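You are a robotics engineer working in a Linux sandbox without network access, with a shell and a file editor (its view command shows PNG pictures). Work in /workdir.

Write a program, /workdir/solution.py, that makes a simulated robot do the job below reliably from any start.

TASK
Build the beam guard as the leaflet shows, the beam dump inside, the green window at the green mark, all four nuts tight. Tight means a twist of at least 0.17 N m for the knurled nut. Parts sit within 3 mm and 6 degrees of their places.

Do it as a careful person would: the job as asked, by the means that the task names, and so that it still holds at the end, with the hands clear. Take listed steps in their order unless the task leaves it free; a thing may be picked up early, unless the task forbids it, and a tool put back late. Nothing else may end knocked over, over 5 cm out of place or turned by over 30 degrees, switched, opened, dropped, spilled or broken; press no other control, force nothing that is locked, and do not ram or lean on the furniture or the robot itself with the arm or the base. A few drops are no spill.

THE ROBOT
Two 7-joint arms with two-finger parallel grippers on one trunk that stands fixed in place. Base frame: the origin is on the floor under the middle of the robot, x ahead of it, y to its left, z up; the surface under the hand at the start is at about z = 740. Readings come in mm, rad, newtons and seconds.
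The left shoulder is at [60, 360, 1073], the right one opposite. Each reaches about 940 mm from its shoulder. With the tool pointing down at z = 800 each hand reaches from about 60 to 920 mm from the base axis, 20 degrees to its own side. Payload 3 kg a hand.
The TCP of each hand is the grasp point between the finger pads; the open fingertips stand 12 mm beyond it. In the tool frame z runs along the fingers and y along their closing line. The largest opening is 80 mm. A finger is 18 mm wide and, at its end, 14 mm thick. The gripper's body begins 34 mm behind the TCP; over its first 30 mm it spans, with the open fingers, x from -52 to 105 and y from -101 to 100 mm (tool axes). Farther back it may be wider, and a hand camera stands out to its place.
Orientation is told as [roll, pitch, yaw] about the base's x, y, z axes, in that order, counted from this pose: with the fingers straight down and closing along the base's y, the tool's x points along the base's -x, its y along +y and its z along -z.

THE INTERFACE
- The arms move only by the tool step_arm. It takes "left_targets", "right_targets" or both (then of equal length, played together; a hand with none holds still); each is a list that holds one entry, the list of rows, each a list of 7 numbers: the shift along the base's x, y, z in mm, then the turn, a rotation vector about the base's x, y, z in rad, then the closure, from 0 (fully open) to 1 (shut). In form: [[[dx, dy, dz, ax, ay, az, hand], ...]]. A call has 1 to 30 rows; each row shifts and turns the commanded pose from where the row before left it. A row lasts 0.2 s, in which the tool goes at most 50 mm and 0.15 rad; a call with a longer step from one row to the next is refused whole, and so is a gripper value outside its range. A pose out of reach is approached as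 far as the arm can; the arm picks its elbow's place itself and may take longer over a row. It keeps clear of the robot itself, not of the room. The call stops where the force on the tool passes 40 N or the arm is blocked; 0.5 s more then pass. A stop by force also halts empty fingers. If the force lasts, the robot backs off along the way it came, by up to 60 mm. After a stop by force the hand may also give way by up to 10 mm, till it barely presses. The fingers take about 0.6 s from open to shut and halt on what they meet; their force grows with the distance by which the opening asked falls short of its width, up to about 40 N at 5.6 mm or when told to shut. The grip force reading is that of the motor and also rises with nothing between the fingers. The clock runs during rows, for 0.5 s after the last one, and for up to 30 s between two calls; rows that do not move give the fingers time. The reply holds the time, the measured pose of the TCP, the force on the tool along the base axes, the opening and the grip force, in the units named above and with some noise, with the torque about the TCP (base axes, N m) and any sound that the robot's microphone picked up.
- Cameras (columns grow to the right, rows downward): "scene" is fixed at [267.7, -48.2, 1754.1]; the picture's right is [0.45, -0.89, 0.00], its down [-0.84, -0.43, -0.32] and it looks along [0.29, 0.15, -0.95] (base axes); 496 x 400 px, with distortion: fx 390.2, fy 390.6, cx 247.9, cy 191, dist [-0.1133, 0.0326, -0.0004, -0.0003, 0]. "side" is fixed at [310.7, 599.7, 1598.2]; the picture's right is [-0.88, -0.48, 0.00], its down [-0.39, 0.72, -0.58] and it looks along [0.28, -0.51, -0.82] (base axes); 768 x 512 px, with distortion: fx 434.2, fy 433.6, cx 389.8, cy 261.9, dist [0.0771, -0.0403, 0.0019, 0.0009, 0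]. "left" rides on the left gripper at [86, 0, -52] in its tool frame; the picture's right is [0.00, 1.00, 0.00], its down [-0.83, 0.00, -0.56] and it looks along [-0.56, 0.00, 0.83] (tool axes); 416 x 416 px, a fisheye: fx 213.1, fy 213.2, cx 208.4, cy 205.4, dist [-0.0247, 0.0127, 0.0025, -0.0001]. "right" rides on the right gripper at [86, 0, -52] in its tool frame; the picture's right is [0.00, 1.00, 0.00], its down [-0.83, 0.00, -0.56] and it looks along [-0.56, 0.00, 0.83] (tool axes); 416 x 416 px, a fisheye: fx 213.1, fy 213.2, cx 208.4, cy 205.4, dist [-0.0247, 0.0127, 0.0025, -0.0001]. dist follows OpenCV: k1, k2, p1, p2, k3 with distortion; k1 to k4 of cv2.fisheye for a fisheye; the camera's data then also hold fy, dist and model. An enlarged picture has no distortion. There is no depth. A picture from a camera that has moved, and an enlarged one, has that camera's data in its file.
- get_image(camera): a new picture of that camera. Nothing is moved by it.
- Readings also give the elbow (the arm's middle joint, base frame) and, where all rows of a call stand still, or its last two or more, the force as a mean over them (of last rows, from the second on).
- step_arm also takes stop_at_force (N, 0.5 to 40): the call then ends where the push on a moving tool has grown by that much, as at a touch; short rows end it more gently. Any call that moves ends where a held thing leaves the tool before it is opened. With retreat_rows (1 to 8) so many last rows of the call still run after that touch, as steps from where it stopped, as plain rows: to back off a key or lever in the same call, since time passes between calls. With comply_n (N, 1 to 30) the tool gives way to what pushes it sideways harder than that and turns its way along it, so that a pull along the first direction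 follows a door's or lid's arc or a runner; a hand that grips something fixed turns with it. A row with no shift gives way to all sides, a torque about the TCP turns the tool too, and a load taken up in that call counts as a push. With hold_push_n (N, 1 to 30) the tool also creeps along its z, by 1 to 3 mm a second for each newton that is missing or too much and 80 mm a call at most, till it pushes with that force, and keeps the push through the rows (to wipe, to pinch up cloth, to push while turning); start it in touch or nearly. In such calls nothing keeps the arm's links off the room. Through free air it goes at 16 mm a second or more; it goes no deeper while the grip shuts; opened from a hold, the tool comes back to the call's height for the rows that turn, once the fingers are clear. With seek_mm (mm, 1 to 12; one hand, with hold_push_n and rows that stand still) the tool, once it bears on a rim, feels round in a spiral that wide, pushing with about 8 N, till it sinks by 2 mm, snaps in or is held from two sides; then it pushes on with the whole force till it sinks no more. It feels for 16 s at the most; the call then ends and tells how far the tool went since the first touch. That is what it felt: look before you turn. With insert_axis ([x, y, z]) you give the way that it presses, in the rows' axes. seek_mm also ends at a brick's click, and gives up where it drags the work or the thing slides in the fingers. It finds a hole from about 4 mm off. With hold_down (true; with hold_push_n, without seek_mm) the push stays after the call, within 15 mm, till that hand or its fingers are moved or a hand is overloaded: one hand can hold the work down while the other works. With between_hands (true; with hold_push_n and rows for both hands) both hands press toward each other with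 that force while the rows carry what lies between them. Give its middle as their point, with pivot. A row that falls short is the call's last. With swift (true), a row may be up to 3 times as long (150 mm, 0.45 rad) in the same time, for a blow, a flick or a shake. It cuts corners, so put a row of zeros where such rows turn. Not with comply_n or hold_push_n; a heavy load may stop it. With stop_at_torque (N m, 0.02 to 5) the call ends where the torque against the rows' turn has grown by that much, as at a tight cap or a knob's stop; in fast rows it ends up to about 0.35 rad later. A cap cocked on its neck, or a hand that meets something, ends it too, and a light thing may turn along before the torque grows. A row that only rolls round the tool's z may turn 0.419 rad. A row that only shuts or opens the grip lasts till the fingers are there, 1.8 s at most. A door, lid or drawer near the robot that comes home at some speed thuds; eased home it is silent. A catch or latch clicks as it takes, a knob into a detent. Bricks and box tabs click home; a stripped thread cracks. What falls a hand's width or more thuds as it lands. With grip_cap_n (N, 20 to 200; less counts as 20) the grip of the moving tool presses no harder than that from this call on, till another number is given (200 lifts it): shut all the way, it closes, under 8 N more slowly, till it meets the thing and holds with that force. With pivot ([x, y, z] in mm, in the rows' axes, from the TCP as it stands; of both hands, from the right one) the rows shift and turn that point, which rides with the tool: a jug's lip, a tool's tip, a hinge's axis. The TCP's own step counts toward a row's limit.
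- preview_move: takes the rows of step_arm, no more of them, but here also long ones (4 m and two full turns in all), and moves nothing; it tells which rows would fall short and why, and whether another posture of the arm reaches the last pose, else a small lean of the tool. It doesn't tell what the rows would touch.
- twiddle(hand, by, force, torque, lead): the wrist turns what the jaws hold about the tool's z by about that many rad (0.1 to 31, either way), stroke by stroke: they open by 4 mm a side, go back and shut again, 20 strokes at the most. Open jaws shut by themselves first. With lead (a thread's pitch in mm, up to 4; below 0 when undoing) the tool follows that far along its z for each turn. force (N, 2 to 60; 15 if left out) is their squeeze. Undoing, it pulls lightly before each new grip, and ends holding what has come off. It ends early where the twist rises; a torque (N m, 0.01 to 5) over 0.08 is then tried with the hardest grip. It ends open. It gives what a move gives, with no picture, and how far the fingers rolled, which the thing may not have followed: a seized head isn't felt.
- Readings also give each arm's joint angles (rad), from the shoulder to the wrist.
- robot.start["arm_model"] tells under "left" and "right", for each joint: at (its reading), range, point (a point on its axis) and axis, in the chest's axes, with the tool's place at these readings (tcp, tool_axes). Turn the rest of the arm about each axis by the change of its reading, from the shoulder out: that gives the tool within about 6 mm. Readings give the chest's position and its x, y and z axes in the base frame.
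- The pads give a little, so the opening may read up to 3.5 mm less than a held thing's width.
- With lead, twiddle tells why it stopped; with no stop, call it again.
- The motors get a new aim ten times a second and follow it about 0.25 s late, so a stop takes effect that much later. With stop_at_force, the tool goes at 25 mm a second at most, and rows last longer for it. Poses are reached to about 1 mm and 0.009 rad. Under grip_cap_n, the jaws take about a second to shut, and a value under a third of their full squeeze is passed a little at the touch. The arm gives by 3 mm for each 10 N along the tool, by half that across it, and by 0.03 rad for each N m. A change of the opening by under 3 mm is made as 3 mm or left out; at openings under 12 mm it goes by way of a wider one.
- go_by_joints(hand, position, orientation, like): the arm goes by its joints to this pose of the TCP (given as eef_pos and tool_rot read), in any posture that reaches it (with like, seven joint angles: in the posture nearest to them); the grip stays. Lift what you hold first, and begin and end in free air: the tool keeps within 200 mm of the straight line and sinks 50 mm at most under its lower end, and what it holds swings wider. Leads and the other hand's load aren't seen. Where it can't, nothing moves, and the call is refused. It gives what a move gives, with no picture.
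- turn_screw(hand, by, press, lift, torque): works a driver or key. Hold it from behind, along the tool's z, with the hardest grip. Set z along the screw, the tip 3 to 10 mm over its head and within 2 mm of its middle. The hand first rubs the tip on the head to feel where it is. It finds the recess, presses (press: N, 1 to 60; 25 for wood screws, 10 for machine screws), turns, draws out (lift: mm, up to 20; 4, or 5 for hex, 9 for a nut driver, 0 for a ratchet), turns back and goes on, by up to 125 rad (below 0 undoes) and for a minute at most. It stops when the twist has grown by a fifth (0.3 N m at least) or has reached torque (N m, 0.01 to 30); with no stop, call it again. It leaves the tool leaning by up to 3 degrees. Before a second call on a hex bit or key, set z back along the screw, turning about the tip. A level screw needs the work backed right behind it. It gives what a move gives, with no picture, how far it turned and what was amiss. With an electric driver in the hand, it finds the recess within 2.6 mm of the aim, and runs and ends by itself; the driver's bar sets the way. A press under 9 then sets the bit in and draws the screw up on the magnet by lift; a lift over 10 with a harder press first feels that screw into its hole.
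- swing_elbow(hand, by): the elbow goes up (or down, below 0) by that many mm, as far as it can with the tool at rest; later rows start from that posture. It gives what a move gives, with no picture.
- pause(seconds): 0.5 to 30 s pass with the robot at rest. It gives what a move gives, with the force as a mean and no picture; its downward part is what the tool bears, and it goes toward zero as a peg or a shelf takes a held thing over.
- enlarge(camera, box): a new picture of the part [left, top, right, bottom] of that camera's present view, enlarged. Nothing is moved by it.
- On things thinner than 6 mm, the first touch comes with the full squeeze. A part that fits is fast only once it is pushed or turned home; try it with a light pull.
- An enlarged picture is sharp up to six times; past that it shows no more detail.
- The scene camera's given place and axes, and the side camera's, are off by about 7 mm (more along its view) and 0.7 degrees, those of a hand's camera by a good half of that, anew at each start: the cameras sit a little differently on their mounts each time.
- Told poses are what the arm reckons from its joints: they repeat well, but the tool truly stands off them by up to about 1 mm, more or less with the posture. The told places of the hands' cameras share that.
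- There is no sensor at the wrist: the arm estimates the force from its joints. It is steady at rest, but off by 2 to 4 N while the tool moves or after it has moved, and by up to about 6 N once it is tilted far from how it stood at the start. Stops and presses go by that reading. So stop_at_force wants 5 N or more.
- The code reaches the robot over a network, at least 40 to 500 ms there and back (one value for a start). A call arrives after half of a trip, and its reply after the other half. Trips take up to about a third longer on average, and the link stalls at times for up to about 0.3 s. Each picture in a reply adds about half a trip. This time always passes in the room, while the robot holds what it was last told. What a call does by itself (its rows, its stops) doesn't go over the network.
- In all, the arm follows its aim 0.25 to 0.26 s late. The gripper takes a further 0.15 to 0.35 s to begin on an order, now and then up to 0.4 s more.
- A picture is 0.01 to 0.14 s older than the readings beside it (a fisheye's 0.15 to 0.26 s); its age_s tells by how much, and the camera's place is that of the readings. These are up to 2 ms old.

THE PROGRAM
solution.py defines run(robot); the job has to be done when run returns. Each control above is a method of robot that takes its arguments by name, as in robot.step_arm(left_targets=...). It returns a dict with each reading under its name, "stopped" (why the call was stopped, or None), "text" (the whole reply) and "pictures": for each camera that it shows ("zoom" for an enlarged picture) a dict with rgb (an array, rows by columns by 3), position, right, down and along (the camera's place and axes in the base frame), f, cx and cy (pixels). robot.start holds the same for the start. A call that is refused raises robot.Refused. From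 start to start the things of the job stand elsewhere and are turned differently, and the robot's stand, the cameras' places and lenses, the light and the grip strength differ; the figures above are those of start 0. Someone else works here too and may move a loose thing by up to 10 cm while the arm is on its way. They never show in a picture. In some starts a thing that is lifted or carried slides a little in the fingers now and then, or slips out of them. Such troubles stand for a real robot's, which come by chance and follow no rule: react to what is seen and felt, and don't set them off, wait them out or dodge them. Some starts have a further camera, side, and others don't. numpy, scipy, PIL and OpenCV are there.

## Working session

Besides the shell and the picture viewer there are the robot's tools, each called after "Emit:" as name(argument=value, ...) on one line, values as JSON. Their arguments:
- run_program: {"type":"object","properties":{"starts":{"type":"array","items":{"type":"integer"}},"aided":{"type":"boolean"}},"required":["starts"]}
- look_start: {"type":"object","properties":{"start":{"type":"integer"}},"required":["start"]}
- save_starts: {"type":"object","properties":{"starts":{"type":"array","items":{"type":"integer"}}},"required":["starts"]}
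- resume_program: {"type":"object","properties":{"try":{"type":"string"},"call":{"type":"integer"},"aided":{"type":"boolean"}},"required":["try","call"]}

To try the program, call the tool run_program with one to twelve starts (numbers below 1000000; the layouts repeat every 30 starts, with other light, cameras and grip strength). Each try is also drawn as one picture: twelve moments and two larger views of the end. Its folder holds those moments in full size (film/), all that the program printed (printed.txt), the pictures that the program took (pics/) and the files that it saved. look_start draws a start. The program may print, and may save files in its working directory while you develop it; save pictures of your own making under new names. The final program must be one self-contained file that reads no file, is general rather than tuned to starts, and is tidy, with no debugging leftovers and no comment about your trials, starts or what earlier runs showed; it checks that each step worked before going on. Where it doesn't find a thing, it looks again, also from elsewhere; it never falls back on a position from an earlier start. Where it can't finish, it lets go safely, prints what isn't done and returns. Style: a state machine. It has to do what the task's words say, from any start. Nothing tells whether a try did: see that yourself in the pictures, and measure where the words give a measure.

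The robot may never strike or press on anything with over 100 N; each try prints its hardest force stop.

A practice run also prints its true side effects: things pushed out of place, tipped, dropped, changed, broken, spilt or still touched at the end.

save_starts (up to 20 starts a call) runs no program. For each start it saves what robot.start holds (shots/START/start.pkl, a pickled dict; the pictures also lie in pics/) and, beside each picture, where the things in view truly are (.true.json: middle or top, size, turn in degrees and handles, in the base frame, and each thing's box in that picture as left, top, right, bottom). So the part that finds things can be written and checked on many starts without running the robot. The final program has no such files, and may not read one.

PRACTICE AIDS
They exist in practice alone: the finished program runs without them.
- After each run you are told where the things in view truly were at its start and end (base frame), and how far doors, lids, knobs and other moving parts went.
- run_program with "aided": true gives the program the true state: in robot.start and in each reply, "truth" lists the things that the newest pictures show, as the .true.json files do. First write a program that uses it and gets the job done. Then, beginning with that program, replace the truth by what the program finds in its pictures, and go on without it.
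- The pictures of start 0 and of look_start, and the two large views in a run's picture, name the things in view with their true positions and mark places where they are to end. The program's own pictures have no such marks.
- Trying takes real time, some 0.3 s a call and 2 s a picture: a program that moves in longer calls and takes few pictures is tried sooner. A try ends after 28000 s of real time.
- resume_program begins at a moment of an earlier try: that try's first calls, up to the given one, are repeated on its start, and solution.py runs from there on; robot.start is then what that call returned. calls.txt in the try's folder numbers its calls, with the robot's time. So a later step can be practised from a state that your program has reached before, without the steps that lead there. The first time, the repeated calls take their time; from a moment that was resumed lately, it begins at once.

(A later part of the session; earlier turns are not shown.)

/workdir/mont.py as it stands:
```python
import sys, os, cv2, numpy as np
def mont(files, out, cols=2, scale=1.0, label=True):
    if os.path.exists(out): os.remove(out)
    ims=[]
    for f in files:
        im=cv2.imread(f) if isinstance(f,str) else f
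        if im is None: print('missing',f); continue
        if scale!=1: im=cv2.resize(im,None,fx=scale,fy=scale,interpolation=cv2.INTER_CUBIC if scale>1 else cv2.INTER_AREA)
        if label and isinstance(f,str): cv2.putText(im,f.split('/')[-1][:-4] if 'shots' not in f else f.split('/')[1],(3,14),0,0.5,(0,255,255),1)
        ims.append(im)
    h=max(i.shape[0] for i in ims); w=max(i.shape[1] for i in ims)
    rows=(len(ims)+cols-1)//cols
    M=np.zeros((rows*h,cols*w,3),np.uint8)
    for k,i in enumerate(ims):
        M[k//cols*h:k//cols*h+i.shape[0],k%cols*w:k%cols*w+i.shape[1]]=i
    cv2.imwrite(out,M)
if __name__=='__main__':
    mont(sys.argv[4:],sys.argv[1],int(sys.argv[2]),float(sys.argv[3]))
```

View /workdir/tmp/a.png

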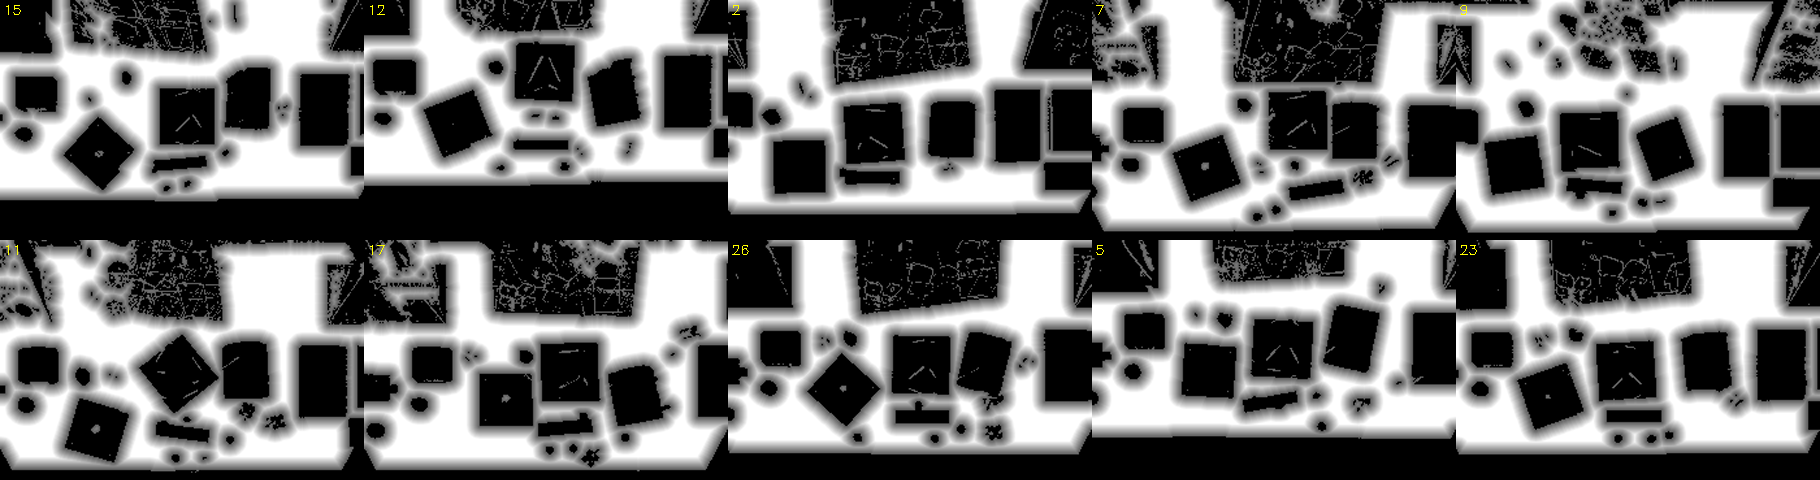

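```bash
cd /workdir; wc -l src/*.py; cat src/a_geometry.py src/b_vision.py
```

```text
  113 src/a_geometry.py
  223 src/b_vision.py
  134 src/c_kit.py
  145 src/d_arm.py
  114 src/e_bench.py
  729 total
"""Builds the beam guard: dump, posts, panels, window, roof, nuts.

Lengths are in mm, angles in rad. Poses are 4 x 4 matrices with z up: a part's origin is the middle of its top, a hand's
is its TCP, with the fingers closing along y and the camera on the -x side.
"""
from dataclasses import dataclass
from functools import cache
from itertools import product
from typing import Callable

import cv2
import numpy as np
from numpy.linalg import inv, norm
from scipy import fft
from scipy.spatial.transform import Rotation

TABLE = 740.0
QUARTER = np.pi / 2


# ---------------------------------------------------------------- geometry

def frame(x=0.0, y=0.0, z=0.0, yaw=0.0, pitch=0.0, roll=0.0):
    pose = np.eye(4)
    pose[:3, :3] = Rotation.from_euler("xyz", [roll, pitch, yaw]).as_matrix()
    pose[:3, 3] = x, y, z
    return pose


def twist(step):
    pose = frame(*step[:3])
    pose[:3, :3] = Rotation.from_rotvec(step[3:]).as_matrix()
    return pose


def untwist(pose):
    return np.r_[pose[:3, 3], Rotation.from_matrix(pose[:3, :3]).as_rotvec()]


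def apply(pose, points):
    return np.asarray(points, float) @ pose[:3, :3].T + pose[:3, 3]


def raised(pose, dz):
    return frame(z=dz) @ pose


def at_height(pose, z):
    return raised(pose, z - pose[2, 3])


def yaw_of(pose):
    return np.arctan2(pose[1, 0] - pose[0, 1], pose[0, 0] + pose[1, 1])


def tilt_of(pose):
    return np.arccos(np.clip(pose[2, 2], -1, 1))


def apart(a, b):
    return norm(a[:2, 3] - b[:2, 3])


def wrap(angle, period=2 * np.pi):
    return (angle + period / 2) % period - period / 2


def unit(v):
    return v / np.maximum(norm(v, axis=-1, keepdims=True), 1e-9)


def corners(half):
    return np.array(list(product((-1, 1), repeat=3))) * np.asarray(half, float)


@dataclass
class Solid:
    """A box whose edges along z are rounded."""
    pose: np.ndarray
    half: tuple
    radius: float = 0.0

    def moved(self, pose):
        return Solid(pose @ self.pose, self.half, self.radius)

    def distance(self, points):
        out = np.abs((points - self.pose[:3, 3]) @ self.pose[:3, :3]) - self.half
        aside = norm(np.maximum(out[..., :2] + self.radius, 0), axis=-1) - self.radius
        return np.where(out[..., 2] > 0, np.hypot(np.maximum(aside, 0), out[..., 2]), aside)

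    def hides(self, points, eye):
        origin = (eye - self.pose[:3, 3]) @ self.pose[:3, :3]
        ray = (points - eye) @ self.pose[:3, :3]
        ray[np.abs(ray) < 1e-9] = 1e-9
        half = np.array(self.half) - 0.15 * self.radius * np.array([1, 1, 0])
        a, b = (-half - origin) / ray, (half - origin) / ray
        enter, leave = np.minimum(a, b).max(1), np.maximum(a, b).min(1)
        return (enter < leave) & (leave > 0) & (enter < 1 - 4 / norm(ray, axis=1))

    def skin(self, pitch=8.0):
        axes = [np.linspace(-h, h, int(2 * h / pitch) + 2) for h in self.half]
        points = np.stack(np.meshgrid(*axes), -1).reshape(-1, 3)
        points = points[(np.abs(points) >= np.array(self.half) - 1e-6).any(1)]
        core = np.clip(points[:, :2], self.radius - np.array(self.half[:2]), np.array(self.half[:2]) - self.radius)
        out = points[:, :2] - core
        points[:, :2] = core + unit(out) * np.minimum(norm(out, axis=1, keepdims=True), self.radius)
        return apply(self.pose, points)


def upright(x, y, low, high, hx, hy, radius=0.0):
    return Solid(frame(x, y, (low + high) / 2), (hx, hy, (high - low) / 2), radius)


# ---------------------------------------------------------------- edge models
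# An edge model has one row for each point: place, direction, and the tone of colour that grows to its left.

ANY = np.zeros(3)
LIGHT = np.ones(3) / 3
DARK = -LIGHT
RED = np.array([1.0, -0.5, -0.5])
GREEN = np.array([-0.5, 1.0, -0.5])
BLUE = np.array([-0.5, -0.5, 1.0])
YELLOW = -BLUE


def line(a, b, tone, pitch=3.0):
    a, b = np.array(a, float), np.array(b, float)
    n = max(1, round(norm(b - a) / pitch))
    along = (np.arange(n)[:, None] + 0.5) / n
    return np.hstack([a + along * (b - a), np.tile(np.r_[unit(b - a), tone], (n, 1))])


def polygon(xy, z, tone, pitch=3.0):
    return np.vstack([line([*xy[i - 1], z], [*xy[i], z], tone, pitch) for i in range(len(xy))])


def rectangle(x, y, hx, hy):
    return [(x - hx, y - hy), (x + hx, y - hy), (x + hx, y + hy), (x - hx, y + hy)]


def circle(x, y, z, r, tone, n=36):
    a = (np.arange(n) + 0.5) * 2 * np.pi / n
    c, s = np.cos(a), np.sin(a)
    return np.column_stack([x + r * c, y + r * s, z + 0 * a, -s, c, 0 * a, np.tile(tone, (n, 1))])


def flanks(x, y, low, high, r, eye, tone, pitch=3.0):
    d = eye[:2] - (x, y)
    toward, aside = np.arctan2(d[1], d[0]), np.arccos(r / max(norm(d), r))
    right, left = ((x + r * np.cos(toward + s * aside), y + r * np.sin(toward + s * aside)) for s in (1, -1))
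    return np.vstack([line([*right, low], [*right, high], tone, pitch), line([*left, high], [*left, low], tone, pitch)])


def block(half, top, eye, tone, pitch, creases=False):
    """The outline of a box as the eye sees it, and on request the edges within that outline."""
    half, middle = np.array(half, float), np.array([0, 0, top - half[2]])
    faces = [sign * axis for axis in np.eye(3) for sign in (1, -1)]
    shown = [(eye - middle) @ face > half @ np.abs(face) for face in faces]
    edges = [np.empty((0, 9))]
    for (i, face), (j, other) in product(enumerate(faces), repeat=2):
        if shown[i] and face @ other == 0 and (not shown[j] or (creases and i < j)):
            at, along = middle + (face + other) * half, np.cross(face, other) * (half - 0.7)
            edges.append(line(at - along, at + along, ANY if shown[j] else tone, min(pitch, norm(along) / 2)))
    return np.vstack(edges)


def drum(r, low, high, eye, tone, n=48):
    """The outline of a cylinder as the eye sees it."""
    edges = [flanks(0, 0, low + 1, high - 1, r, eye, tone, 2)] if norm(eye[:2]) > r + 0.3 * abs(eye[2]) else []
    for z, up in ((high, 1), (low, -1)):
        rim = circle(0, 0, z, r, tone, n)
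        wall = ((eye - rim[:, :3])[:, :2] * rim[:, :2]).sum(1) > 0
        cap = (eye[2] - z) * up > 0
        rim[:, 3:6] *= up if cap else -up
        edges.append(rim[wall != cap])
    return np.vstack(edges)


def moved(pose, edges):
    return np.hstack([apply(pose, edges[:, :3]), edges[:, 3:6] @ pose[:3, :3].T, edges[:, 6:]])


# ---------------------------------------------------------------- pictures

MOUNT = frame(-86.4, 0, 52.0, QUARTER) @ frame(roll=np.pi - np.arcsin(0.5627))


class View:
    """An undistorted picture, in the logarithm of its colours, from a hand's camera."""

    def __init__(self, log, f, centre, hand, mount):
        self.log, self.f, self.centre, self.hand = log, f, np.array(centre), hand
        self.pose = hand @ mount

    @property
    def eye(self):
        return self.pose[:3, 3]

    def project(self, points):
        q = (points - self.eye) @ self.pose[:3, :3]
        return q[..., :2] / np.maximum(q[..., 2:], 1e-3) * self.f + self.centre

    def shows(self, points):
        at = self.project(points)
        return np.minimum(at, self.log.shape[1::-1] - at).min(-1) > 3

    def sample(self, points, blur=0.0):
        grid = np.clip(self.project(points) - 0.5, -9, 9999).astype(np.float32).reshape(len(points), -1, 2)
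        log = cv2.GaussianBlur(self.log, (0, 0), blur) if blur > 0.6 else self.log
        return cv2.remap(log, grid, None, cv2.INTER_LINEAR, borderMode=cv2.BORDER_REPLICATE).reshape(points.shape)


def stitch(tiles, mount):
    """Joins overlapping views that were taken from one place."""
    f = tiles[0].f
    low = np.min([-tile.centre / tile.f for tile in tiles], 0)
    high = np.max([(tile.log.shape[1::-1] - tile.centre) / tile.f for tile in tiles], 0)
    rays = np.stack(np.meshgrid(*(np.arange(a + 0.5 / f, b, 1 / f) for a, b in zip(low, high))), -1)
    total, weights = 0, 0
    for tile in tiles:
        at = (rays * tile.f + tile.centre).astype(np.float32)
        weight = np.maximum(np.minimum(at, tile.log.shape[1::-1] - at).min(-1, keepdims=True), 1e-6)
        total += weight * cv2.remap(tile.log, at - 0.5, None, cv2.INTER_LINEAR, borderMode=cv2.BORDER_REPLICATE)
        weights += weight
    return View((total / weights).astype(np.float32), f, -low * f, tiles[0].hand, mount)


def match_edges(view, shape, pose, reach, solids):
    """For each visible point of the shape: where it is, which way is across, how far off the nearest edge in the picture
    lies, how clear that edge is, and the size of a pixel there."""
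    edges = moved(pose, shape(apply(inv(pose), view.eye)))
    edges = edges[view.shows(edges[:, :3])]
    for solid in solids:
        edges = edges[~solid.hides(edges[:, :3], view.eye)]
    if len(edges) == 0:
        return np.empty((0, 9))
    points, along, tone = edges[:, :3], edges[:, 3:6], edges[:, 6:]
    ray = points - view.eye
    side = unit(np.cross(along, ray))
    pixel = (ray @ view.pose[:3, 2]) ** 2 / norm(ray, axis=1) / view.f
    half = np.maximum(reach, 2.5 * pixel)
    n = int(np.clip(np.ceil(np.median(half / pixel) / 0.8), 4, 24))
    across = (np.arange(-n - 3, n + 4) * (half / n)[:, None])[:, :, None, None] * side[:, None, None]
    ahead = (np.arange(-2, 3) * np.maximum(pixel, 0.2)[:, None])[:, None, :, None] * unit(np.cross(ray, side))[:, None, None]
    profile = view.sample(points[:, None, None] + across + ahead).mean(2)
    slope = (2 * (profile[:, 3:-1] - profile[:, 1:-3]) + profile[:, 4:] - profile[:, :-4]) / 3
    rise = np.where(tone.any(1)[:, None], (slope * tone[:, None]).sum(2), norm(slope, axis=2) / 1.7)
    peaks = np.where((rise[:, 1:-1] >= rise[:, :-2]) & (rise[:, 1:-1] > rise[:, 2:]), rise[:, 1:-1], -1)
    i, k = np.arange(len(edges)), np.argmax(peaks * np.exp(-0.7 * (np.arange(-n, n + 1) / n) ** 2), 1)
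    a, b, c = rise[i, k], rise[i, k + 1], rise[i, k + 2]
    offset = (k - n + np.clip(0.5 * (a - c) / np.minimum(a - 2 * b + c, -1e-9), -0.5, 0.5)) * half / n
    return np.column_stack([points, side, offset, np.clip(peaks[i, k] / 0.06 - 0.5, 0, 1), pixel])


def leverage(matches, pose):
    """How far each matched point moves across its edge for a small step of the pose."""
    normal = matches[:, 3:6] @ pose[:3, :3]
    return np.hstack([normal, np.cross(apply(inv(pose), matches[:, :3]), normal)])


def solve(jacobian, matches, reach, error, spread):
    """A robust step toward the edges, held back by a prior, and the share of the points that then lie on an edge."""
    offset, weight, pixel = matches[:, 6:].T
    scale, firm = np.maximum(reach / 3, 0.7 * pixel), 1 / np.maximum(spread, 1e-7) ** 2
    step = np.zeros(len(spread))
    for soft in (4, 2, 1, 1, 1):
        w = weight / (1 + ((jacobian @ step - offset) / (soft * scale)) ** 2) ** 2 / (3 * scale) ** 2
        step = np.linalg.solve(jacobian.T @ (w[:, None] * jacobian) + np.diag(firm), jacobian.T @ (w * offset) - firm * error)
    return step, np.mean(weight * (np.abs(jacobian @ step - offset) < np.maximum(max(0.4, reach / 3), pixel)))


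def fit(views, shape, guess, spread, reaches, solids=()):
    """The pose near the guess at which the shape lies on the pictures' edges, and its support from 0 to 1."""
    pose, support = guess, 0.0
    for reach in reaches:
        matches = np.vstack([match_edges(view, shape, pose, reach, solids) for view in views])
        if len(matches) < 20:
            return guess, 0.0
        step, support = solve(leverage(matches, pose), matches, reach, untwist(inv(guess) @ pose), np.array(spread))
        pose = pose @ twist(step)
    return pose, support


def fit_mount(views, shape, pose):
    """Finds where the camera sits on its hand from views of one level thing. Gives that, the thing's pose and the support."""
    error, spread = np.eye(4), np.array([50, 50, 0, 0, 0, 1, 3, 3, 3, 0.006, 0.006, 0.006])
    for reach in (10, 8, 5, 3, 1.5, 1, 0.7):
        for view in views:
            view.pose = view.hand @ MOUNT @ error
        matches = [match_edges(view, shape, pose, reach, ()) for view in views]
        jacobian = np.vstack([np.hstack([leverage(m, pose), -leverage(m, view.pose)]) for m, view in zip(matches, views)])
        step, support = solve(jacobian, np.vstack(matches), reach, np.r_[np.zeros(6), untwist(error)], spread)
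        pose, error = pose @ twist(step[:6]), error @ twist(step[6:])
    return MOUNT @ error, pose, support


def level_grid(area, z, cell):
    x, y = np.meshgrid(np.arange(area[0], area[2], cell), np.arange(area[1], area[3], cell), indexing="ij")
    return np.stack([x, y, np.full_like(x, z)], -1)


def scan(view, edges, kind, area, count):
    """The places and turns in the area at which a flat edge model best matches the view, the best first."""
    z, radius, cell = np.median(edges[:, 2]), norm(edges[:, :2], axis=1).max(), kind.cell
    grid = level_grid(np.array(area) + radius * np.array([-1, -1, 1, 1]), z, cell)
    colour, shown = view.sample(grid, 0.4 * cell * view.f / (view.eye[2] - z)), view.shows(grid)
    if kind.paint is not None:
        painted = ((colour - np.median(colour[shown], 0)) @ kind.paint > 0.25).astype(np.uint8)
        shown &= cv2.dilate(painted, np.ones((5, 5))) > 0
    slope = (cv2.Sobel(colour, -1, 0, 1) + 1j * cv2.Sobel(colour, -1, 1, 0)) * shown[..., None] / 4
    size, layers = [fft.next_fast_len(n) for n in shown.shape], []
    for tone in np.unique(edges[:, 6:], axis=0):
        power = 1 if tone.any() else 2
        field = slope @ tone if tone.any() else (slope ** 2).mean(2)
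        field /= np.maximum(np.abs(field), 0.12 ** power)
        layers.append((edges[(edges[:, 6:] == tone).all(1)], power, fft.fft2(field.astype(np.complex64), size)))
    yaws = np.linspace(0, kind.period, max(1, round(kind.period * radius / cell / 2)), endpoint=False)
    best, best_yaw = np.zeros(size), np.zeros(size)
    for yaw in yaws:
        spectrum = 0
        for part, power, field in layers:
            at = (part[:, 0] + 1j * part[:, 1]) * np.exp(1j * yaw) / cell
            stamp = np.zeros(size, np.complex64)
            np.add.at(stamp, (np.round(at.real).astype(int), np.round(at.imag).astype(int)),
                      (1j * (part[:, 3] + 1j * part[:, 4]) * np.exp(1j * yaw)) ** power)
            spectrum = spectrum + field * fft.fft2(stamp).conj()
        score = fft.ifft2(spectrum).real / len(edges)
        best_yaw[score > best] = yaw
        best = np.maximum(best, score)
    rim = int(radius / cell)
    best, best_yaw, grid = (a[rim:len(shown) - rim, rim:shown.shape[1] - rim] for a in (best, best_yaw, grid))
    peaks = np.argwhere((best > 0.2) & (best == cv2.dilate(np.ascontiguousarray(best), np.ones((11, 11)))))
    peaks = sorted(map(tuple, peaks), key=lambda peak: -best[peak])[:count]
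    return [(frame(*grid[peak][:2], 0, best_yaw[peak]), best[peak]) for peak in peaks]
```

```bash
cd /workdir; cat src/c_kit.py src/d_arm.py
```

```text
# ---------------------------------------------------------------- the kit

PLATE_TOP = TABLE + 14
RODS = [(62, 62), (-62, 62), (-62, -62), (62, -62)]
ROD_TOP = 125.0
SLOT = [(3.1, 15), (3.1, 11.8), (7.05, 11.8), (7.05, 9.95), (3.4, 5.9), (-3.4, 5.9), (-7.05, 9.95), (-7.05, 11.8),
        (-3.1, 11.8), (-3.1, 15), (-12, 15), (-14.1, 14.1), (-15, 12)]
QUARTERS = [frame(yaw=k * QUARTER) for k in range(4)]
PROFILE = np.vstack([polygon([apply(turn, [x, y, 0])[:2] for turn in QUARTERS for x, y in SLOT], 0, ANY, 2),
                     circle(0, 0, 0, 3.4, DARK, 12)])
MARK = polygon(rectangle(0, -76, 40, 6), 0, GREEN)


def rod_shape(eye):
    return np.vstack([flanks(0, 0, 30, ROD_TOP - 18, 3, eye, ANY, 8), flanks(0, 0, ROD_TOP - 15, ROD_TOP - 2, 3, eye, ANY, 2),
                      circle(0, 0, ROD_TOP, 2, ANY, 10)])


def base_shape(eye):
    return np.vstack([block((88, 88, 7), 0, eye, DARK, 6), MARK,
                      *(moved(frame(x, y), rod_shape(eye - (x, y, 0))) for x, y in RODS)])


def dump_shape(eye):
    edges = [drum(20, -36, 0, eye, RED)]
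    if eye[2] > 0:
        edges.append(circle(0, 0, 0, 13, DARK, 24))
    return np.vstack(edges)


def post_shape(eye):
    edges = [PROFILE if eye[2] > 0 else np.empty((0, 9))]
    for turn in QUARTERS:
        ahead, aside, _ = eye @ turn[:3, :3]
        if ahead > 15 + 0.2 * abs(eye[2]):
            face = [line([15, y, -108], [15, y, -2], ANY, 8) for y in (-3.1, 3.1)]
            face += [line([15, 4 * s, -110], [15, 12 * s, -110], ANY, 1.5) for s in (-1, 1)]
            edges.append(moved(turn, np.vstack(face)))
        if (ahead > 15) != (aside > 15):
            rounding = flanks(12, 12, -108, -2, 3, np.array([ahead, aside]), ANY, 6)
            edges.append(moved(turn, rounding[rounding[:, :2].sum(1) > 24]))
    return np.vstack(edges)


def roof_shape(eye):
    return np.vstack([block((79, 79, 2.5), -26, eye, YELLOW, 6), drum(25, -26, 0, eye, BLUE),
                      *(circle(x, y, -26, 4, ANY, 8) for x, y in RODS)])


def nut_shape(eye):
    knurl, collar = upright(0, 0, -10, 0, 12, 12, 12), drum(7, -14, -10, eye, DARK, 30)
    edges = [drum(12.15, -10, 0, eye, DARK, 60), collar[~knurl.hides(collar[:, :3], eye) & (collar[:, 2] < -11)]]
    if eye[2] > 0:
        edges.append(circle(0, 0, 0, 3.25, ANY, 12))
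    return np.vstack(edges)


def leaflet_shape(eye):
    face = [(-96.5, -210, 0), (0, -210, 265), (0, 210, 265), (-96.5, 210, 0)]
    return np.vstack([line(face[i - 1], face[i], ANY, 10) for i in range(4)])


@dataclass(eq=False)
class Kind:
    name: str
    shape: Callable          # its edge model, given the eye's place
    outline: np.ndarray      # a flat edge model to scan for
    cell: float              # the grid of that scan
    solids: list
    top: float               # the height of its origin while it waits to be used
    period: float            # the turn after which it is the same again; 0 if it is round
    width: float = 0.0       # between the fingers
    play: float = 0.0        # left between it and each open finger
    depth: float = 0.0       # of the TCP under its top
    paint: np.ndarray = None  # a tone that it must show

    @property
    def opening(self):
        return self.width + 2 * self.play

    def turns(self):
        return [frame(yaw=yaw) for yaw in np.arange(0, 6.28, self.period or np.pi / 12)]


def pane_kind(name, tone):
    outline = np.vstack([line([-53, y, 0], [53, y, 0], ANY) for y in (-2.5, 2.5)])
    return Kind(name, lambda eye: block((53, 2.5, 52), 0, eye, tone, 4, creases=True), outline, 1.5,
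                [upright(0, 0, -104, 0, 53, 2.5)], TABLE + 110, np.pi, 5, 9, 3, tone)


BASE = Kind("base", base_shape, np.vstack([polygon(rectangle(0, 0, 88, 88), 0, DARK, 6), MARK]), 3.5,
            [upright(0, 0, -14, 0, 88, 88), *(upright(x, y, 0, ROD_TOP, 3, 3, 3) for x, y in RODS)], PLATE_TOP, 2 * np.pi)
DUMP = Kind("beam dump", dump_shape, np.vstack([circle(0, 0, 0, 20, RED), circle(0, 0, 0, 13, DARK, 18)]), 2,
            [upright(0, 0, -36, 0, 20, 20, 20)], TABLE + 36, 0, 40, 9, 8, RED)
POST = Kind("post", post_shape, PROFILE, 1.25, [upright(0, 0, -110, 0, 15, 15, 3)], TABLE + 110, QUARTER, 30, 10, 4)
PANEL, WINDOW = pane_kind("blue panel", BLUE), pane_kind("green window", GREEN)
ROOF = Kind("roof", roof_shape, polygon(rectangle(0, 0, 79, 79), -26, YELLOW, 6), 3,
            [upright(0, 0, -31, -26, 79, 79), upright(0, 0, -26, 0, 25, 25, 25)], TABLE + 31, QUARTER, 50, 10, 7)
NUT = Kind("nut", nut_shape, circle(0, 0, -3, 12.5, DARK), 2, [upright(0, 0, -14, 0, 12.5, 12.5, 12.5)], TABLE + 14, 0, 24, 7.5, -1)
LEAFLET = Kind("leaflet", leaflet_shape,
               np.vstack([line([-96.5, 210, 0], [-96.5, -210, 0], BLUE, 8),
                          *(line([-96.5, y - 25, 0], [-96.5, y + 25, 0], BLUE, 4) for y in (-240, 240))]), 5,
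               [Solid(frame(-48.2, 0, 132.5, pitch=0.349) @ frame(75), (75, 210, 141))], TABLE, 2 * np.pi)


@dataclass(eq=False)
class Seat:
    """A part's place on the base, and how far above it the part begins to engage."""
    kind: Kind
    pose: np.ndarray
    entry: float


STEPS = [[Seat(DUMP, frame(z=30), 6)],
         [Seat(POST, frame(x, y, 105), 130) for x, y in RODS],
         [Seat(PANEL, turn @ frame(0, -62, 104), 105) for turn in QUARTERS[1:]],
         [Seat(WINDOW, frame(0, -62, 104), 105)],
         [Seat(ROOF, frame(z=136), 20)],
         [Seat(NUT, frame(x, y, 124), 15) for x, y in RODS]]
SEATS = [seat for step in STEPS for seat in step]


@dataclass(eq=False)
class Thing:
    kind: Kind
    pose: np.ndarray

    def solids(self):
        return [solid.moved(self.pose) for solid in self.kind.solids]

    def skin(self):
        return np.vstack([solid.skin() for solid in self.solids()])


# ---------------------------------------------------------------- the arms

class Setback(Exception):
    """A step did not work out."""


HAND = [upright(0, 0, 34, 100, 31, 101, 10), upright(41, 0, 34, 85, 11, 22), upright(-70, 0, 34, 80, 35, 18),
        upright(0, 0, 100, 135, 45, 90, 45), upright(0, 0, 135, 260, 52, 52, 52)]
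HAND_SKIN = np.vstack([solid.skin() for solid in HAND])


def fingers(gap):
    return [finger for s in (-1, 1) for finger in (upright(0, s * (gap / 2 + 7), -12, 8, 9, 7),
                                                   upright(0, s * (gap / 2 + 15), 8, 34, 10, 11))]


@cache
def hand_skin(gap):
    return np.vstack([HAND_SKIN, *(finger.skin(5) for finger in fingers(gap))])


class Arm:
    def __init__(self, robot, side):
        model = robot.start["arm_model"][side]
        self.robot, self.side, self.lens = robot, side, robot.start["pictures"][side]
        self.shoulder = np.add(robot.start["chest position"], model["point"][0])
        self.roll_middle, self.roll_limit = np.mean(model["range"][6]), np.ptp(model["range"][6]) / 2 - 0.3
        self.outward = np.sign(self.shoulder[1])
        self.mount, self.calibrated, self.closure = MOUNT, False, 0.0
        self.load = None     # the held thing, with its pose in the hand
        self.read(robot.start)
        self.aim = self.pose

    def read(self, reply):
        self.pose = frame(*reply[self.side + "_eef_pos"], *reply[self.side + "_tool_rot"][::-1])
        self.gap = reply[self.side + "_finger_gap"]

    def middle_yaw(self, pose):
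        """The yaw of the hand at this place with the last joint in the middle of its range."""
        x, y, _ = apply(pose, [0, 0, 207]) - self.shoulder
        return np.arctan2(y, x) + self.roll_middle

    def roll(self, pose):
        return wrap(yaw_of(pose) - self.middle_yaw(pose))

    def slack(self, pose):
        """By how much the pose lies within the arm's reach; below 0 if it does not."""
        wrist = (apply(pose, [0, 0, 207]) - self.shoulder) @ pose[:3, :3]
        span = np.hypot(norm(wrist[:2]) - 88, wrist[2])
        return min(706 - span, span - 235, 200 * (self.roll_limit - abs(self.roll(pose))))

    def within_reach(self, pose):
        for _ in range(40):
            if self.slack(pose) < 15:
                out = pose[:2, 3] - self.shoulder[:2]
                pose = frame(*unit(out) * 5 * np.sign(550 - norm(out))) @ pose
        return pose

    def path(self, start, goal, step, turn):
        """Poses along the straight way, which turns the way round that the last joint allows."""
        yaws = [self.middle_yaw(pose) + self.roll(pose) for pose in (start, goal)]
        leans = [untwist(frame(yaw=-yaw) @ pose)[3:] for yaw, pose in zip(yaws, (start, goal))]
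        shift, angle = goal[:3, 3] - start[:3, 3], np.hypot(yaws[1] - yaws[0], norm(leans[1] - leans[0]))
        n = int(max(1, np.ceil(norm(shift) / step), np.ceil(angle / turn)))
        return [frame(*(start[:3, 3] + t * shift), (1 - t) * yaws[0] + t * yaws[1])
                @ twist(np.r_[0, 0, 0, (1 - t) * leans[0] + t * leans[1]]) for t in np.linspace(0, 1, n + 1)]

    def move(self, goal, step=40.0, turn=0.14, rest=0, **stops):
        """Goes straight to the goal. Tells whether one of the given stops ended the move."""
        poses = self.path(self.aim, goal, step, turn)
        rows = [[*(b - a)[:3, 3].tolist(), *untwist(b @ inv(a))[3:].tolist(), self.closure] for a, b in zip(poses, poses[1:])]
        rows += [[0] * 6 + [self.closure]] * rest
        for first in range(0, len(rows), 30):
            reply = self.robot.step_arm(**{self.side + "_targets": [rows[first:first + 30]]}, **stops)
            self.read(reply)
            short = any("out of reach" in key for key in reply)
            if reply["stopped"] or short:
                break
        else:
            error = untwist(inv(goal) @ self.pose)
            self.aim = goal @ twist(0.2 * error) if norm(error[:3]) < 3 else self.pose
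            return False
        self.aim = self.pose
        if short or "asked" not in reply["stopped"]:
            raise Setback(f"the {self.side} arm was held up ({reply['stopped'] or 'out of reach'})")
        if "stop_at_force" in stops:
            way = unit((goal - poses[0])[:3, 3])
            self.aim = frame(*way * (way @ (self.pose - goal)[:3, 3])) @ goal
        return True

    def lower(self, goal, force, step=3.0):
        """Goes down gently, and tells how far above the goal it met something. A touch counts when it repeats."""
        touch = np.inf
        while self.move(goal, step, stop_at_force=force):
            above = self.pose[2, 3] - goal[2, 3]
            if above > touch - 1.5 or above < 1.5:
                return above
            touch = above
            self.move(raised(goal, above + 3))
        return 0.0

    def settle(self, goal):
        for _ in range(3):
            self.move(goal, step=12, rest=2)
            if apart(self.pose, goal) < 0.4:
                break
            self.aim = self.aim @ twist(0.6 * untwist(inv(self.aim) @ self.pose))

    def open_to(self, gap):
        self.closure = float(np.clip(1 - gap / 80, 0, 1))
        self.move(self.aim, rest=1)

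    def holds(self, kind):
        return -3.5 < self.gap - kind.width < 2

    def solids(self):
        own = [HAND[0], *fingers(self.gap), *(self.load.solids() if self.load else [])]
        return [solid.moved(self.pose) for solid in own]

    def window(self, low, high):
        """An enlarged picture between two directions of view, given as tangents."""
        rays = np.stack(np.meshgrid(*np.linspace(low, high, 5).T), -1)
        radius = np.maximum(norm(rays, axis=-1, keepdims=True), 1e-9)
        angle = np.arctan(radius)
        at = rays / radius * angle * np.polyval([*self.lens["dist"][::-1], 1], angle ** 2) * self.lens["f"]
        at += (self.lens["cx"], self.lens["cy"])
        box = np.clip([at[:, 0, 0].max(), at[0, :, 1].max(), at[:, -1, 0].min(), at[-1, :, 1].min()], 0, len(self.lens["rgb"]))
        picture = self.robot.enlarge(camera=self.side, box=[round(edge) for edge in box])["pictures"]["zoom"]
        hand = self.pose.copy()
        axes = np.column_stack([picture[name] for name in ("right", "down", "along")])
        hand[:3, :3] = Rotation.from_matrix(axes @ MOUNT[:3, :3].T).as_matrix()
        log = np.log(picture["rgb"].astype(np.float32) + 12)
        return View(log, picture["f"], (picture["cx"], picture["cy"]), hand, self.mount)

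    def look(self, points, margin):
        """An enlarged picture that shows the points and so many mm round them."""
        seen = apply(inv(self.pose @ self.mount), points)
        depth = np.maximum(seen[:, 2:], 20)
        low, high = ((seen[:, :2] - margin) / depth).min(0), ((seen[:, :2] + margin) / depth).max(0)
        return self.window(np.clip(low, -1.3, 0.7), np.clip(high, -0.9, (1.3, 0.95)))

    def overview(self):
        return stitch([self.window((x, y), (x + 1, y + 1)) for x in (-0.95, -0.05) for y in (-1.2, -0.6)], self.mount)
```

```bash
cd /workdir; cat src/e_bench.py; cat dev/sv.py dev/t9.py dev/ld.py dev/tr.py
```

```text
# ---------------------------------------------------------------- what is where

AREA = (220, -600, 960, 520)
MAP_CELL = 4.0
SURE = 0.45


def spread_of(kind, shift, height, lean, turn):
    return shift, shift, height, lean, lean, turn if kind.period else 0


def bench_colour(view):
    points = level_grid((330, -450, 750, 450), TABLE, 10)
    colours = view.sample(points)[view.shows(points)]
    return np.median(colours[colours @ LIGHT >= np.median(colours @ LIGHT)], 0)


def distinct(found, distance):
    """The poses with the best support among those that lie close together."""
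    kept = []
    for pose, support in sorted(found, key=lambda pair: -pair[1]):
        if all(apart(pose, other) > distance for other, _ in kept):
            kept.append((pose, support))
    return kept


def tipped_nuts(place):
    return [frame(*place[:2, 3], TABLE + 13, yaw, tilt) @ frame(z=6) for tilt in (0.85, QUARTER) for yaw in np.arange(8) * np.pi / 4]


class Bench:
    def __init__(self):
        self.base = None
        self.fitted = {}     # for each filled seat, its part's pose on the base
        self.loose = []
        self.leaflets = []
        self.room = None     # for each cell of the map, the distance to the nearest cell that is not bare bench

    def guard(self, base=None, fitted=None):
        base, fitted = self.base if base is None else base, self.fitted if fitted is None else fitted
        return [Thing(BASE, base), *(Thing(seat.kind, base @ pose) for seat, pose in fitted.items())]

    def solids(self, without=(), guard=None):
        things = [*self.leaflets, *self.loose, *(guard or (self.guard() if self.base is not None else []))]
        wall = [upright(leaflet.pose[0, 3] + 250, 0, TABLE, 1500, 100, 1000) for leaflet in self.leaflets[:1]]
        return wall + [solid for thing in things if thing not in without for solid in thing.solids()]

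    def room_at(self, points):
        cells = np.round((points[..., :2] - AREA[:2]) / MAP_CELL).astype(int)
        return self.room[tuple(np.clip(cells, 0, np.array(self.room.shape) - 1).T)]

    def find_leaflets(self, views):
        face = np.array([(96.5 * (t - 1), y, 265 * t) for t in np.linspace(0.02, 0.4, 8) for y in np.linspace(-200, 200, 30)])
        tones, found = [bench_colour(view) for view in views], []
        for view in views:
            for guess, _ in scan(view, moved(frame(z=TABLE), LEAFLET.outline), LEAFLET, (650, -900, 1050, 900), 12):
                if abs(yaw_of(guess)) < 0.6:
                    pose, support = fit(views, leaflet_shape, raised(guess, TABLE), (30, 30, 1, 0, 0, 0.1), (30, 20, 12, 8, 5))
                    points = apply(pose, face)[None]
                    colours = np.vstack([(v.sample(points) - tone)[v.shows(points)] for v, tone in zip(views, tones)])
                    card = np.sum((colours @ BLUE > 0.08) & (colours @ LIGHT > -0.25)) / (len(colours) + 20)
                    if card > 0.5 and support > 0.25:
                        found.append((pose, support * card))
        self.leaflets = [Thing(LEAFLET, pose) for pose, _ in sorted(distinct(found, 400), key=lambda pair: abs(pair[0][1, 3]))]

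    def map_room(self, views):
        grid, bare = level_grid(AREA, TABLE, MAP_CELL), False
        for view in views:
            colour = view.sample(grid, 1.0) - bench_colour(view)
            bare |= (np.abs(colour @ BLUE) < 0.1) & (np.abs(colour @ GREEN) < 0.07) & (colour @ LIGHT > -0.6) & view.shows(grid)
        self.room = cv2.distanceTransform(bare.astype(np.uint8), cv2.DIST_L2, 5) * MAP_CELL

    def fit_base(self, views, guess, reaches, solids=()):
        """Fits the base, leaving out the edges that its own parts hide."""
        parts = [solid for thing in self.guard(guess)[1:] for solid in thing.solids()]
        return fit(views, base_shape, guess, (2 * reaches[0], 2 * reaches[0], 1.5, 0, 0, 0.03 * reaches[0]), reaches, [*solids, *parts])

    def find_base(self, views):
        roofed, found = STEPS[4][0] in self.fitted, []
        kind, z = (ROOF, PLATE_TOP + STEPS[4][0].pose[2, 3]) if roofed else (BASE, PLATE_TOP)
        for view in views:
            for guess, _ in scan(view, moved(frame(z=z), kind.outline), kind, AREA, 2):
                found += [self.fit_base(views, raised(guess, PLATE_TOP) @ turn, (10, 6, 4)) for turn in QUARTERS]
        pose, support = max(found, key=lambda pair: pair[1], default=(None, 0))
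        if support < 0.35:
            raise Setback("the base is not to be seen")
        self.base = pose

    def identify(self, views, kind, guess, reaches, solids):
        """Fits a loose part; its support is that of the two views which show it best."""
        def judged(start, lean):
            pose, _ = fit(views, kind.shape, start, spread_of(kind, 10, 5, lean, 0.1), reaches, solids)
            supports = [fit([view], kind.shape, pose, (1, 1, 1, 0, 0, 0), reaches[-1:], solids)[1] for view in views]
            return pose, np.mean(sorted(support for support in supports if support)[-2:] or [0])

        best = judged(guess, 0.1 if tilt_of(guess) > 0.2 else 0)
        if kind is NUT and 0.2 < best[1] < 0.7:
            others = [judged(start, 0.2) for start in [frame(*guess[:2, 3], NUT.top + 3), *tipped_nuts(best[0])]]
            best = max([best, *((pose, support - 0.05) for pose, support in others)], key=lambda pair: pair[1])
        return best

    def find_parts(self, views):
        self.loose = []
        for kind in (POST, PANEL, WINDOW, ROOF, DUMP, NUT):
            wanted = sum(seat.kind is kind and seat not in self.fitted for seat in SEATS)
            if wanted:
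                solids, outline = self.solids(), moved(frame(z=kind.top), kind.outline)
                guesses = distinct([peak for view in views for peak in scan(view, outline, kind, AREA, 2 * wanted + 4)], 7)
                found = [self.identify(views, kind, raised(guess, kind.top), (8, 5, 3, 2, 1.5), solids) for guess, _ in guesses]
                found = [(pose, support) for pose, support in found if support > SURE and abs(pose[2, 3] - kind.top - 3) < 9
                         and np.abs(apply(inv(self.base), pose[:3, 3])[:2]).max() > 88]
                self.loose += [Thing(kind, pose) for pose, _ in distinct(found, 20)[:wanted]]


from ld import *
from tr import truth
import time
for f in ('a_geometry','b_vision','c_kit','d_arm','e_bench'): exec(open(f'/workdir/src/{f}.py').read())
def told_pose(p):
    pose=frame(*p['position']); pose[:3,:3]=Rotation.from_matrix(np.column_stack([p[k] for k in('right','down','along')])).as_matrix(); return pose
def mk(p,mount=MOUNT): return View(np.log(p['rgb'].astype(np.float32)+12),p['f'],(p['cx'],p['cy']),told_pose(p)@inv(MOUNT),mount)
def survey(n):
    P=pics(f'/workdir/runs/007_start{n}','survey'); return [stitch([mk(p) for t,p in P[i:i+4]],MOUNT) for i in range(0,16,4)]
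def rgb(v): return np.clip(np.exp(v.log)-12,0,255).astype(np.uint8)
def draw(v,shape,pose,col=(255,0,0),im=None,solids=(),r=12):
    im=rgb(v) if im is None else im
    P=apply(pose,shape(apply(inv(pose),v.eye))[:,:3])
    for s in solids: P=P[~s.hides(P,v.eye)]
    for u in v.project(P):
        if np.abs(u).max()<3000: cv2.circle(im,(int((u[0]-.5)*16),int((u[1]-.5)*16)),r,col,-1,cv2.LINE_AA,4)
    return im
def S(p): return np.r_[p[:3,3],np.degrees(Rotation.from_matrix(p[:3,:3]).as_euler('xyz'))]
NAMES={BASE:'guard base',DUMP:'beam dump',POST:'slotted post',PANEL:'guard panel',WINDOW:'laser window',ROOF:'guard roof',NUT:'knurled nut'}
from sv import *
out=[]
for n in map(int,sys.argv[1:]):
    V=survey(n); T=truth(n); B=Bench(); t0=time.time()
    B.find_leaflets(V); B.find_base(V); B.map_room(V); t1=time.time(); B.find_parts(V)
    print(n,f'{t1-t0:.0f} {time.time()-t1:.0f}',[S(l.pose)[[0,1,5]].round() for l in B.leaflets],S(B.base)[[0,1,2,5]])
    for kind,name in NAMES.items():
        if kind is BASE: continue
        C=np.array([t['centre'][:2] for t in T if t['name']==name]); F=[t.pose for t in B.loose if t.kind is kind]
        print('   ',kind.name,len(F),[f'{norm(C-p[:2,3],axis=1).min():.0f}/{p[2,3]:.0f}/{np.degrees(tilt_of(p)):.0f}' for p in F],end='')
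    print()
    out.append((n,np.repeat(np.clip(B.room*4+(B.room>0)*80,0,255).astype(np.uint8)[::-1,::-1,None],3,2)))
show(out,cols=5,scale=1.3)
import pickle,cv2,glob,sys,numpy as np
sys.path.insert(0,'/workdir'); sys.path.insert(0,'/workdir/dev')
from mont import mont
np.set_printoptions(suppress=True,precision=2,linewidth=200)
def rundir(run): return glob.glob(f'/workdir/runs/{int(run):03d}_*')[0] if not isinstance(run,str) else run
def load(run): return pickle.load(open(rundir(run)+'/log.pkl','rb'))
def pics(run,pre=''):
    out=[]
    for tag,name,k,e in load(run):
        for c,p in e['pictures'].items():
            if str(tag).startswith(pre): out.append((tag,{**p,'rgb':cv2.imdecode(p['rgb'],1),'camera':k.get('camera')}))
    return out
def show(items,out='/workdir/tmp/a.png',cols=4,scale=1.0):
    ims=[]
    for tag,p in items:
        im=np.ascontiguousarray((p['rgb'] if isinstance(p,dict) else p)[...,::-1]).copy()
        if scale!=1: im=cv2.resize(im,None,fx=scale,fy=scale,interpolation=cv2.INTER_CUBIC if scale>1 else cv2.INTER_AREA)
        cv2.putText(im,str(tag),(3,14),0,0.45,(0,255,255),1); ims.append(im)
    mont(ims,out,cols)
import json,glob,numpy as np
def truth(i):
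    out={}
    for f in sorted(glob.glob(f'/workdir/shots/{i}/pics/*.true.json')):
        d=json.load(open(f)); d=d if isinstance(d,list) else next(v for v in d.values() if isinstance(v,list))
        for t in d: out[(t['name'],tuple(t.get('centre',t.get('top'))))]=t
    return list(out.values())
```

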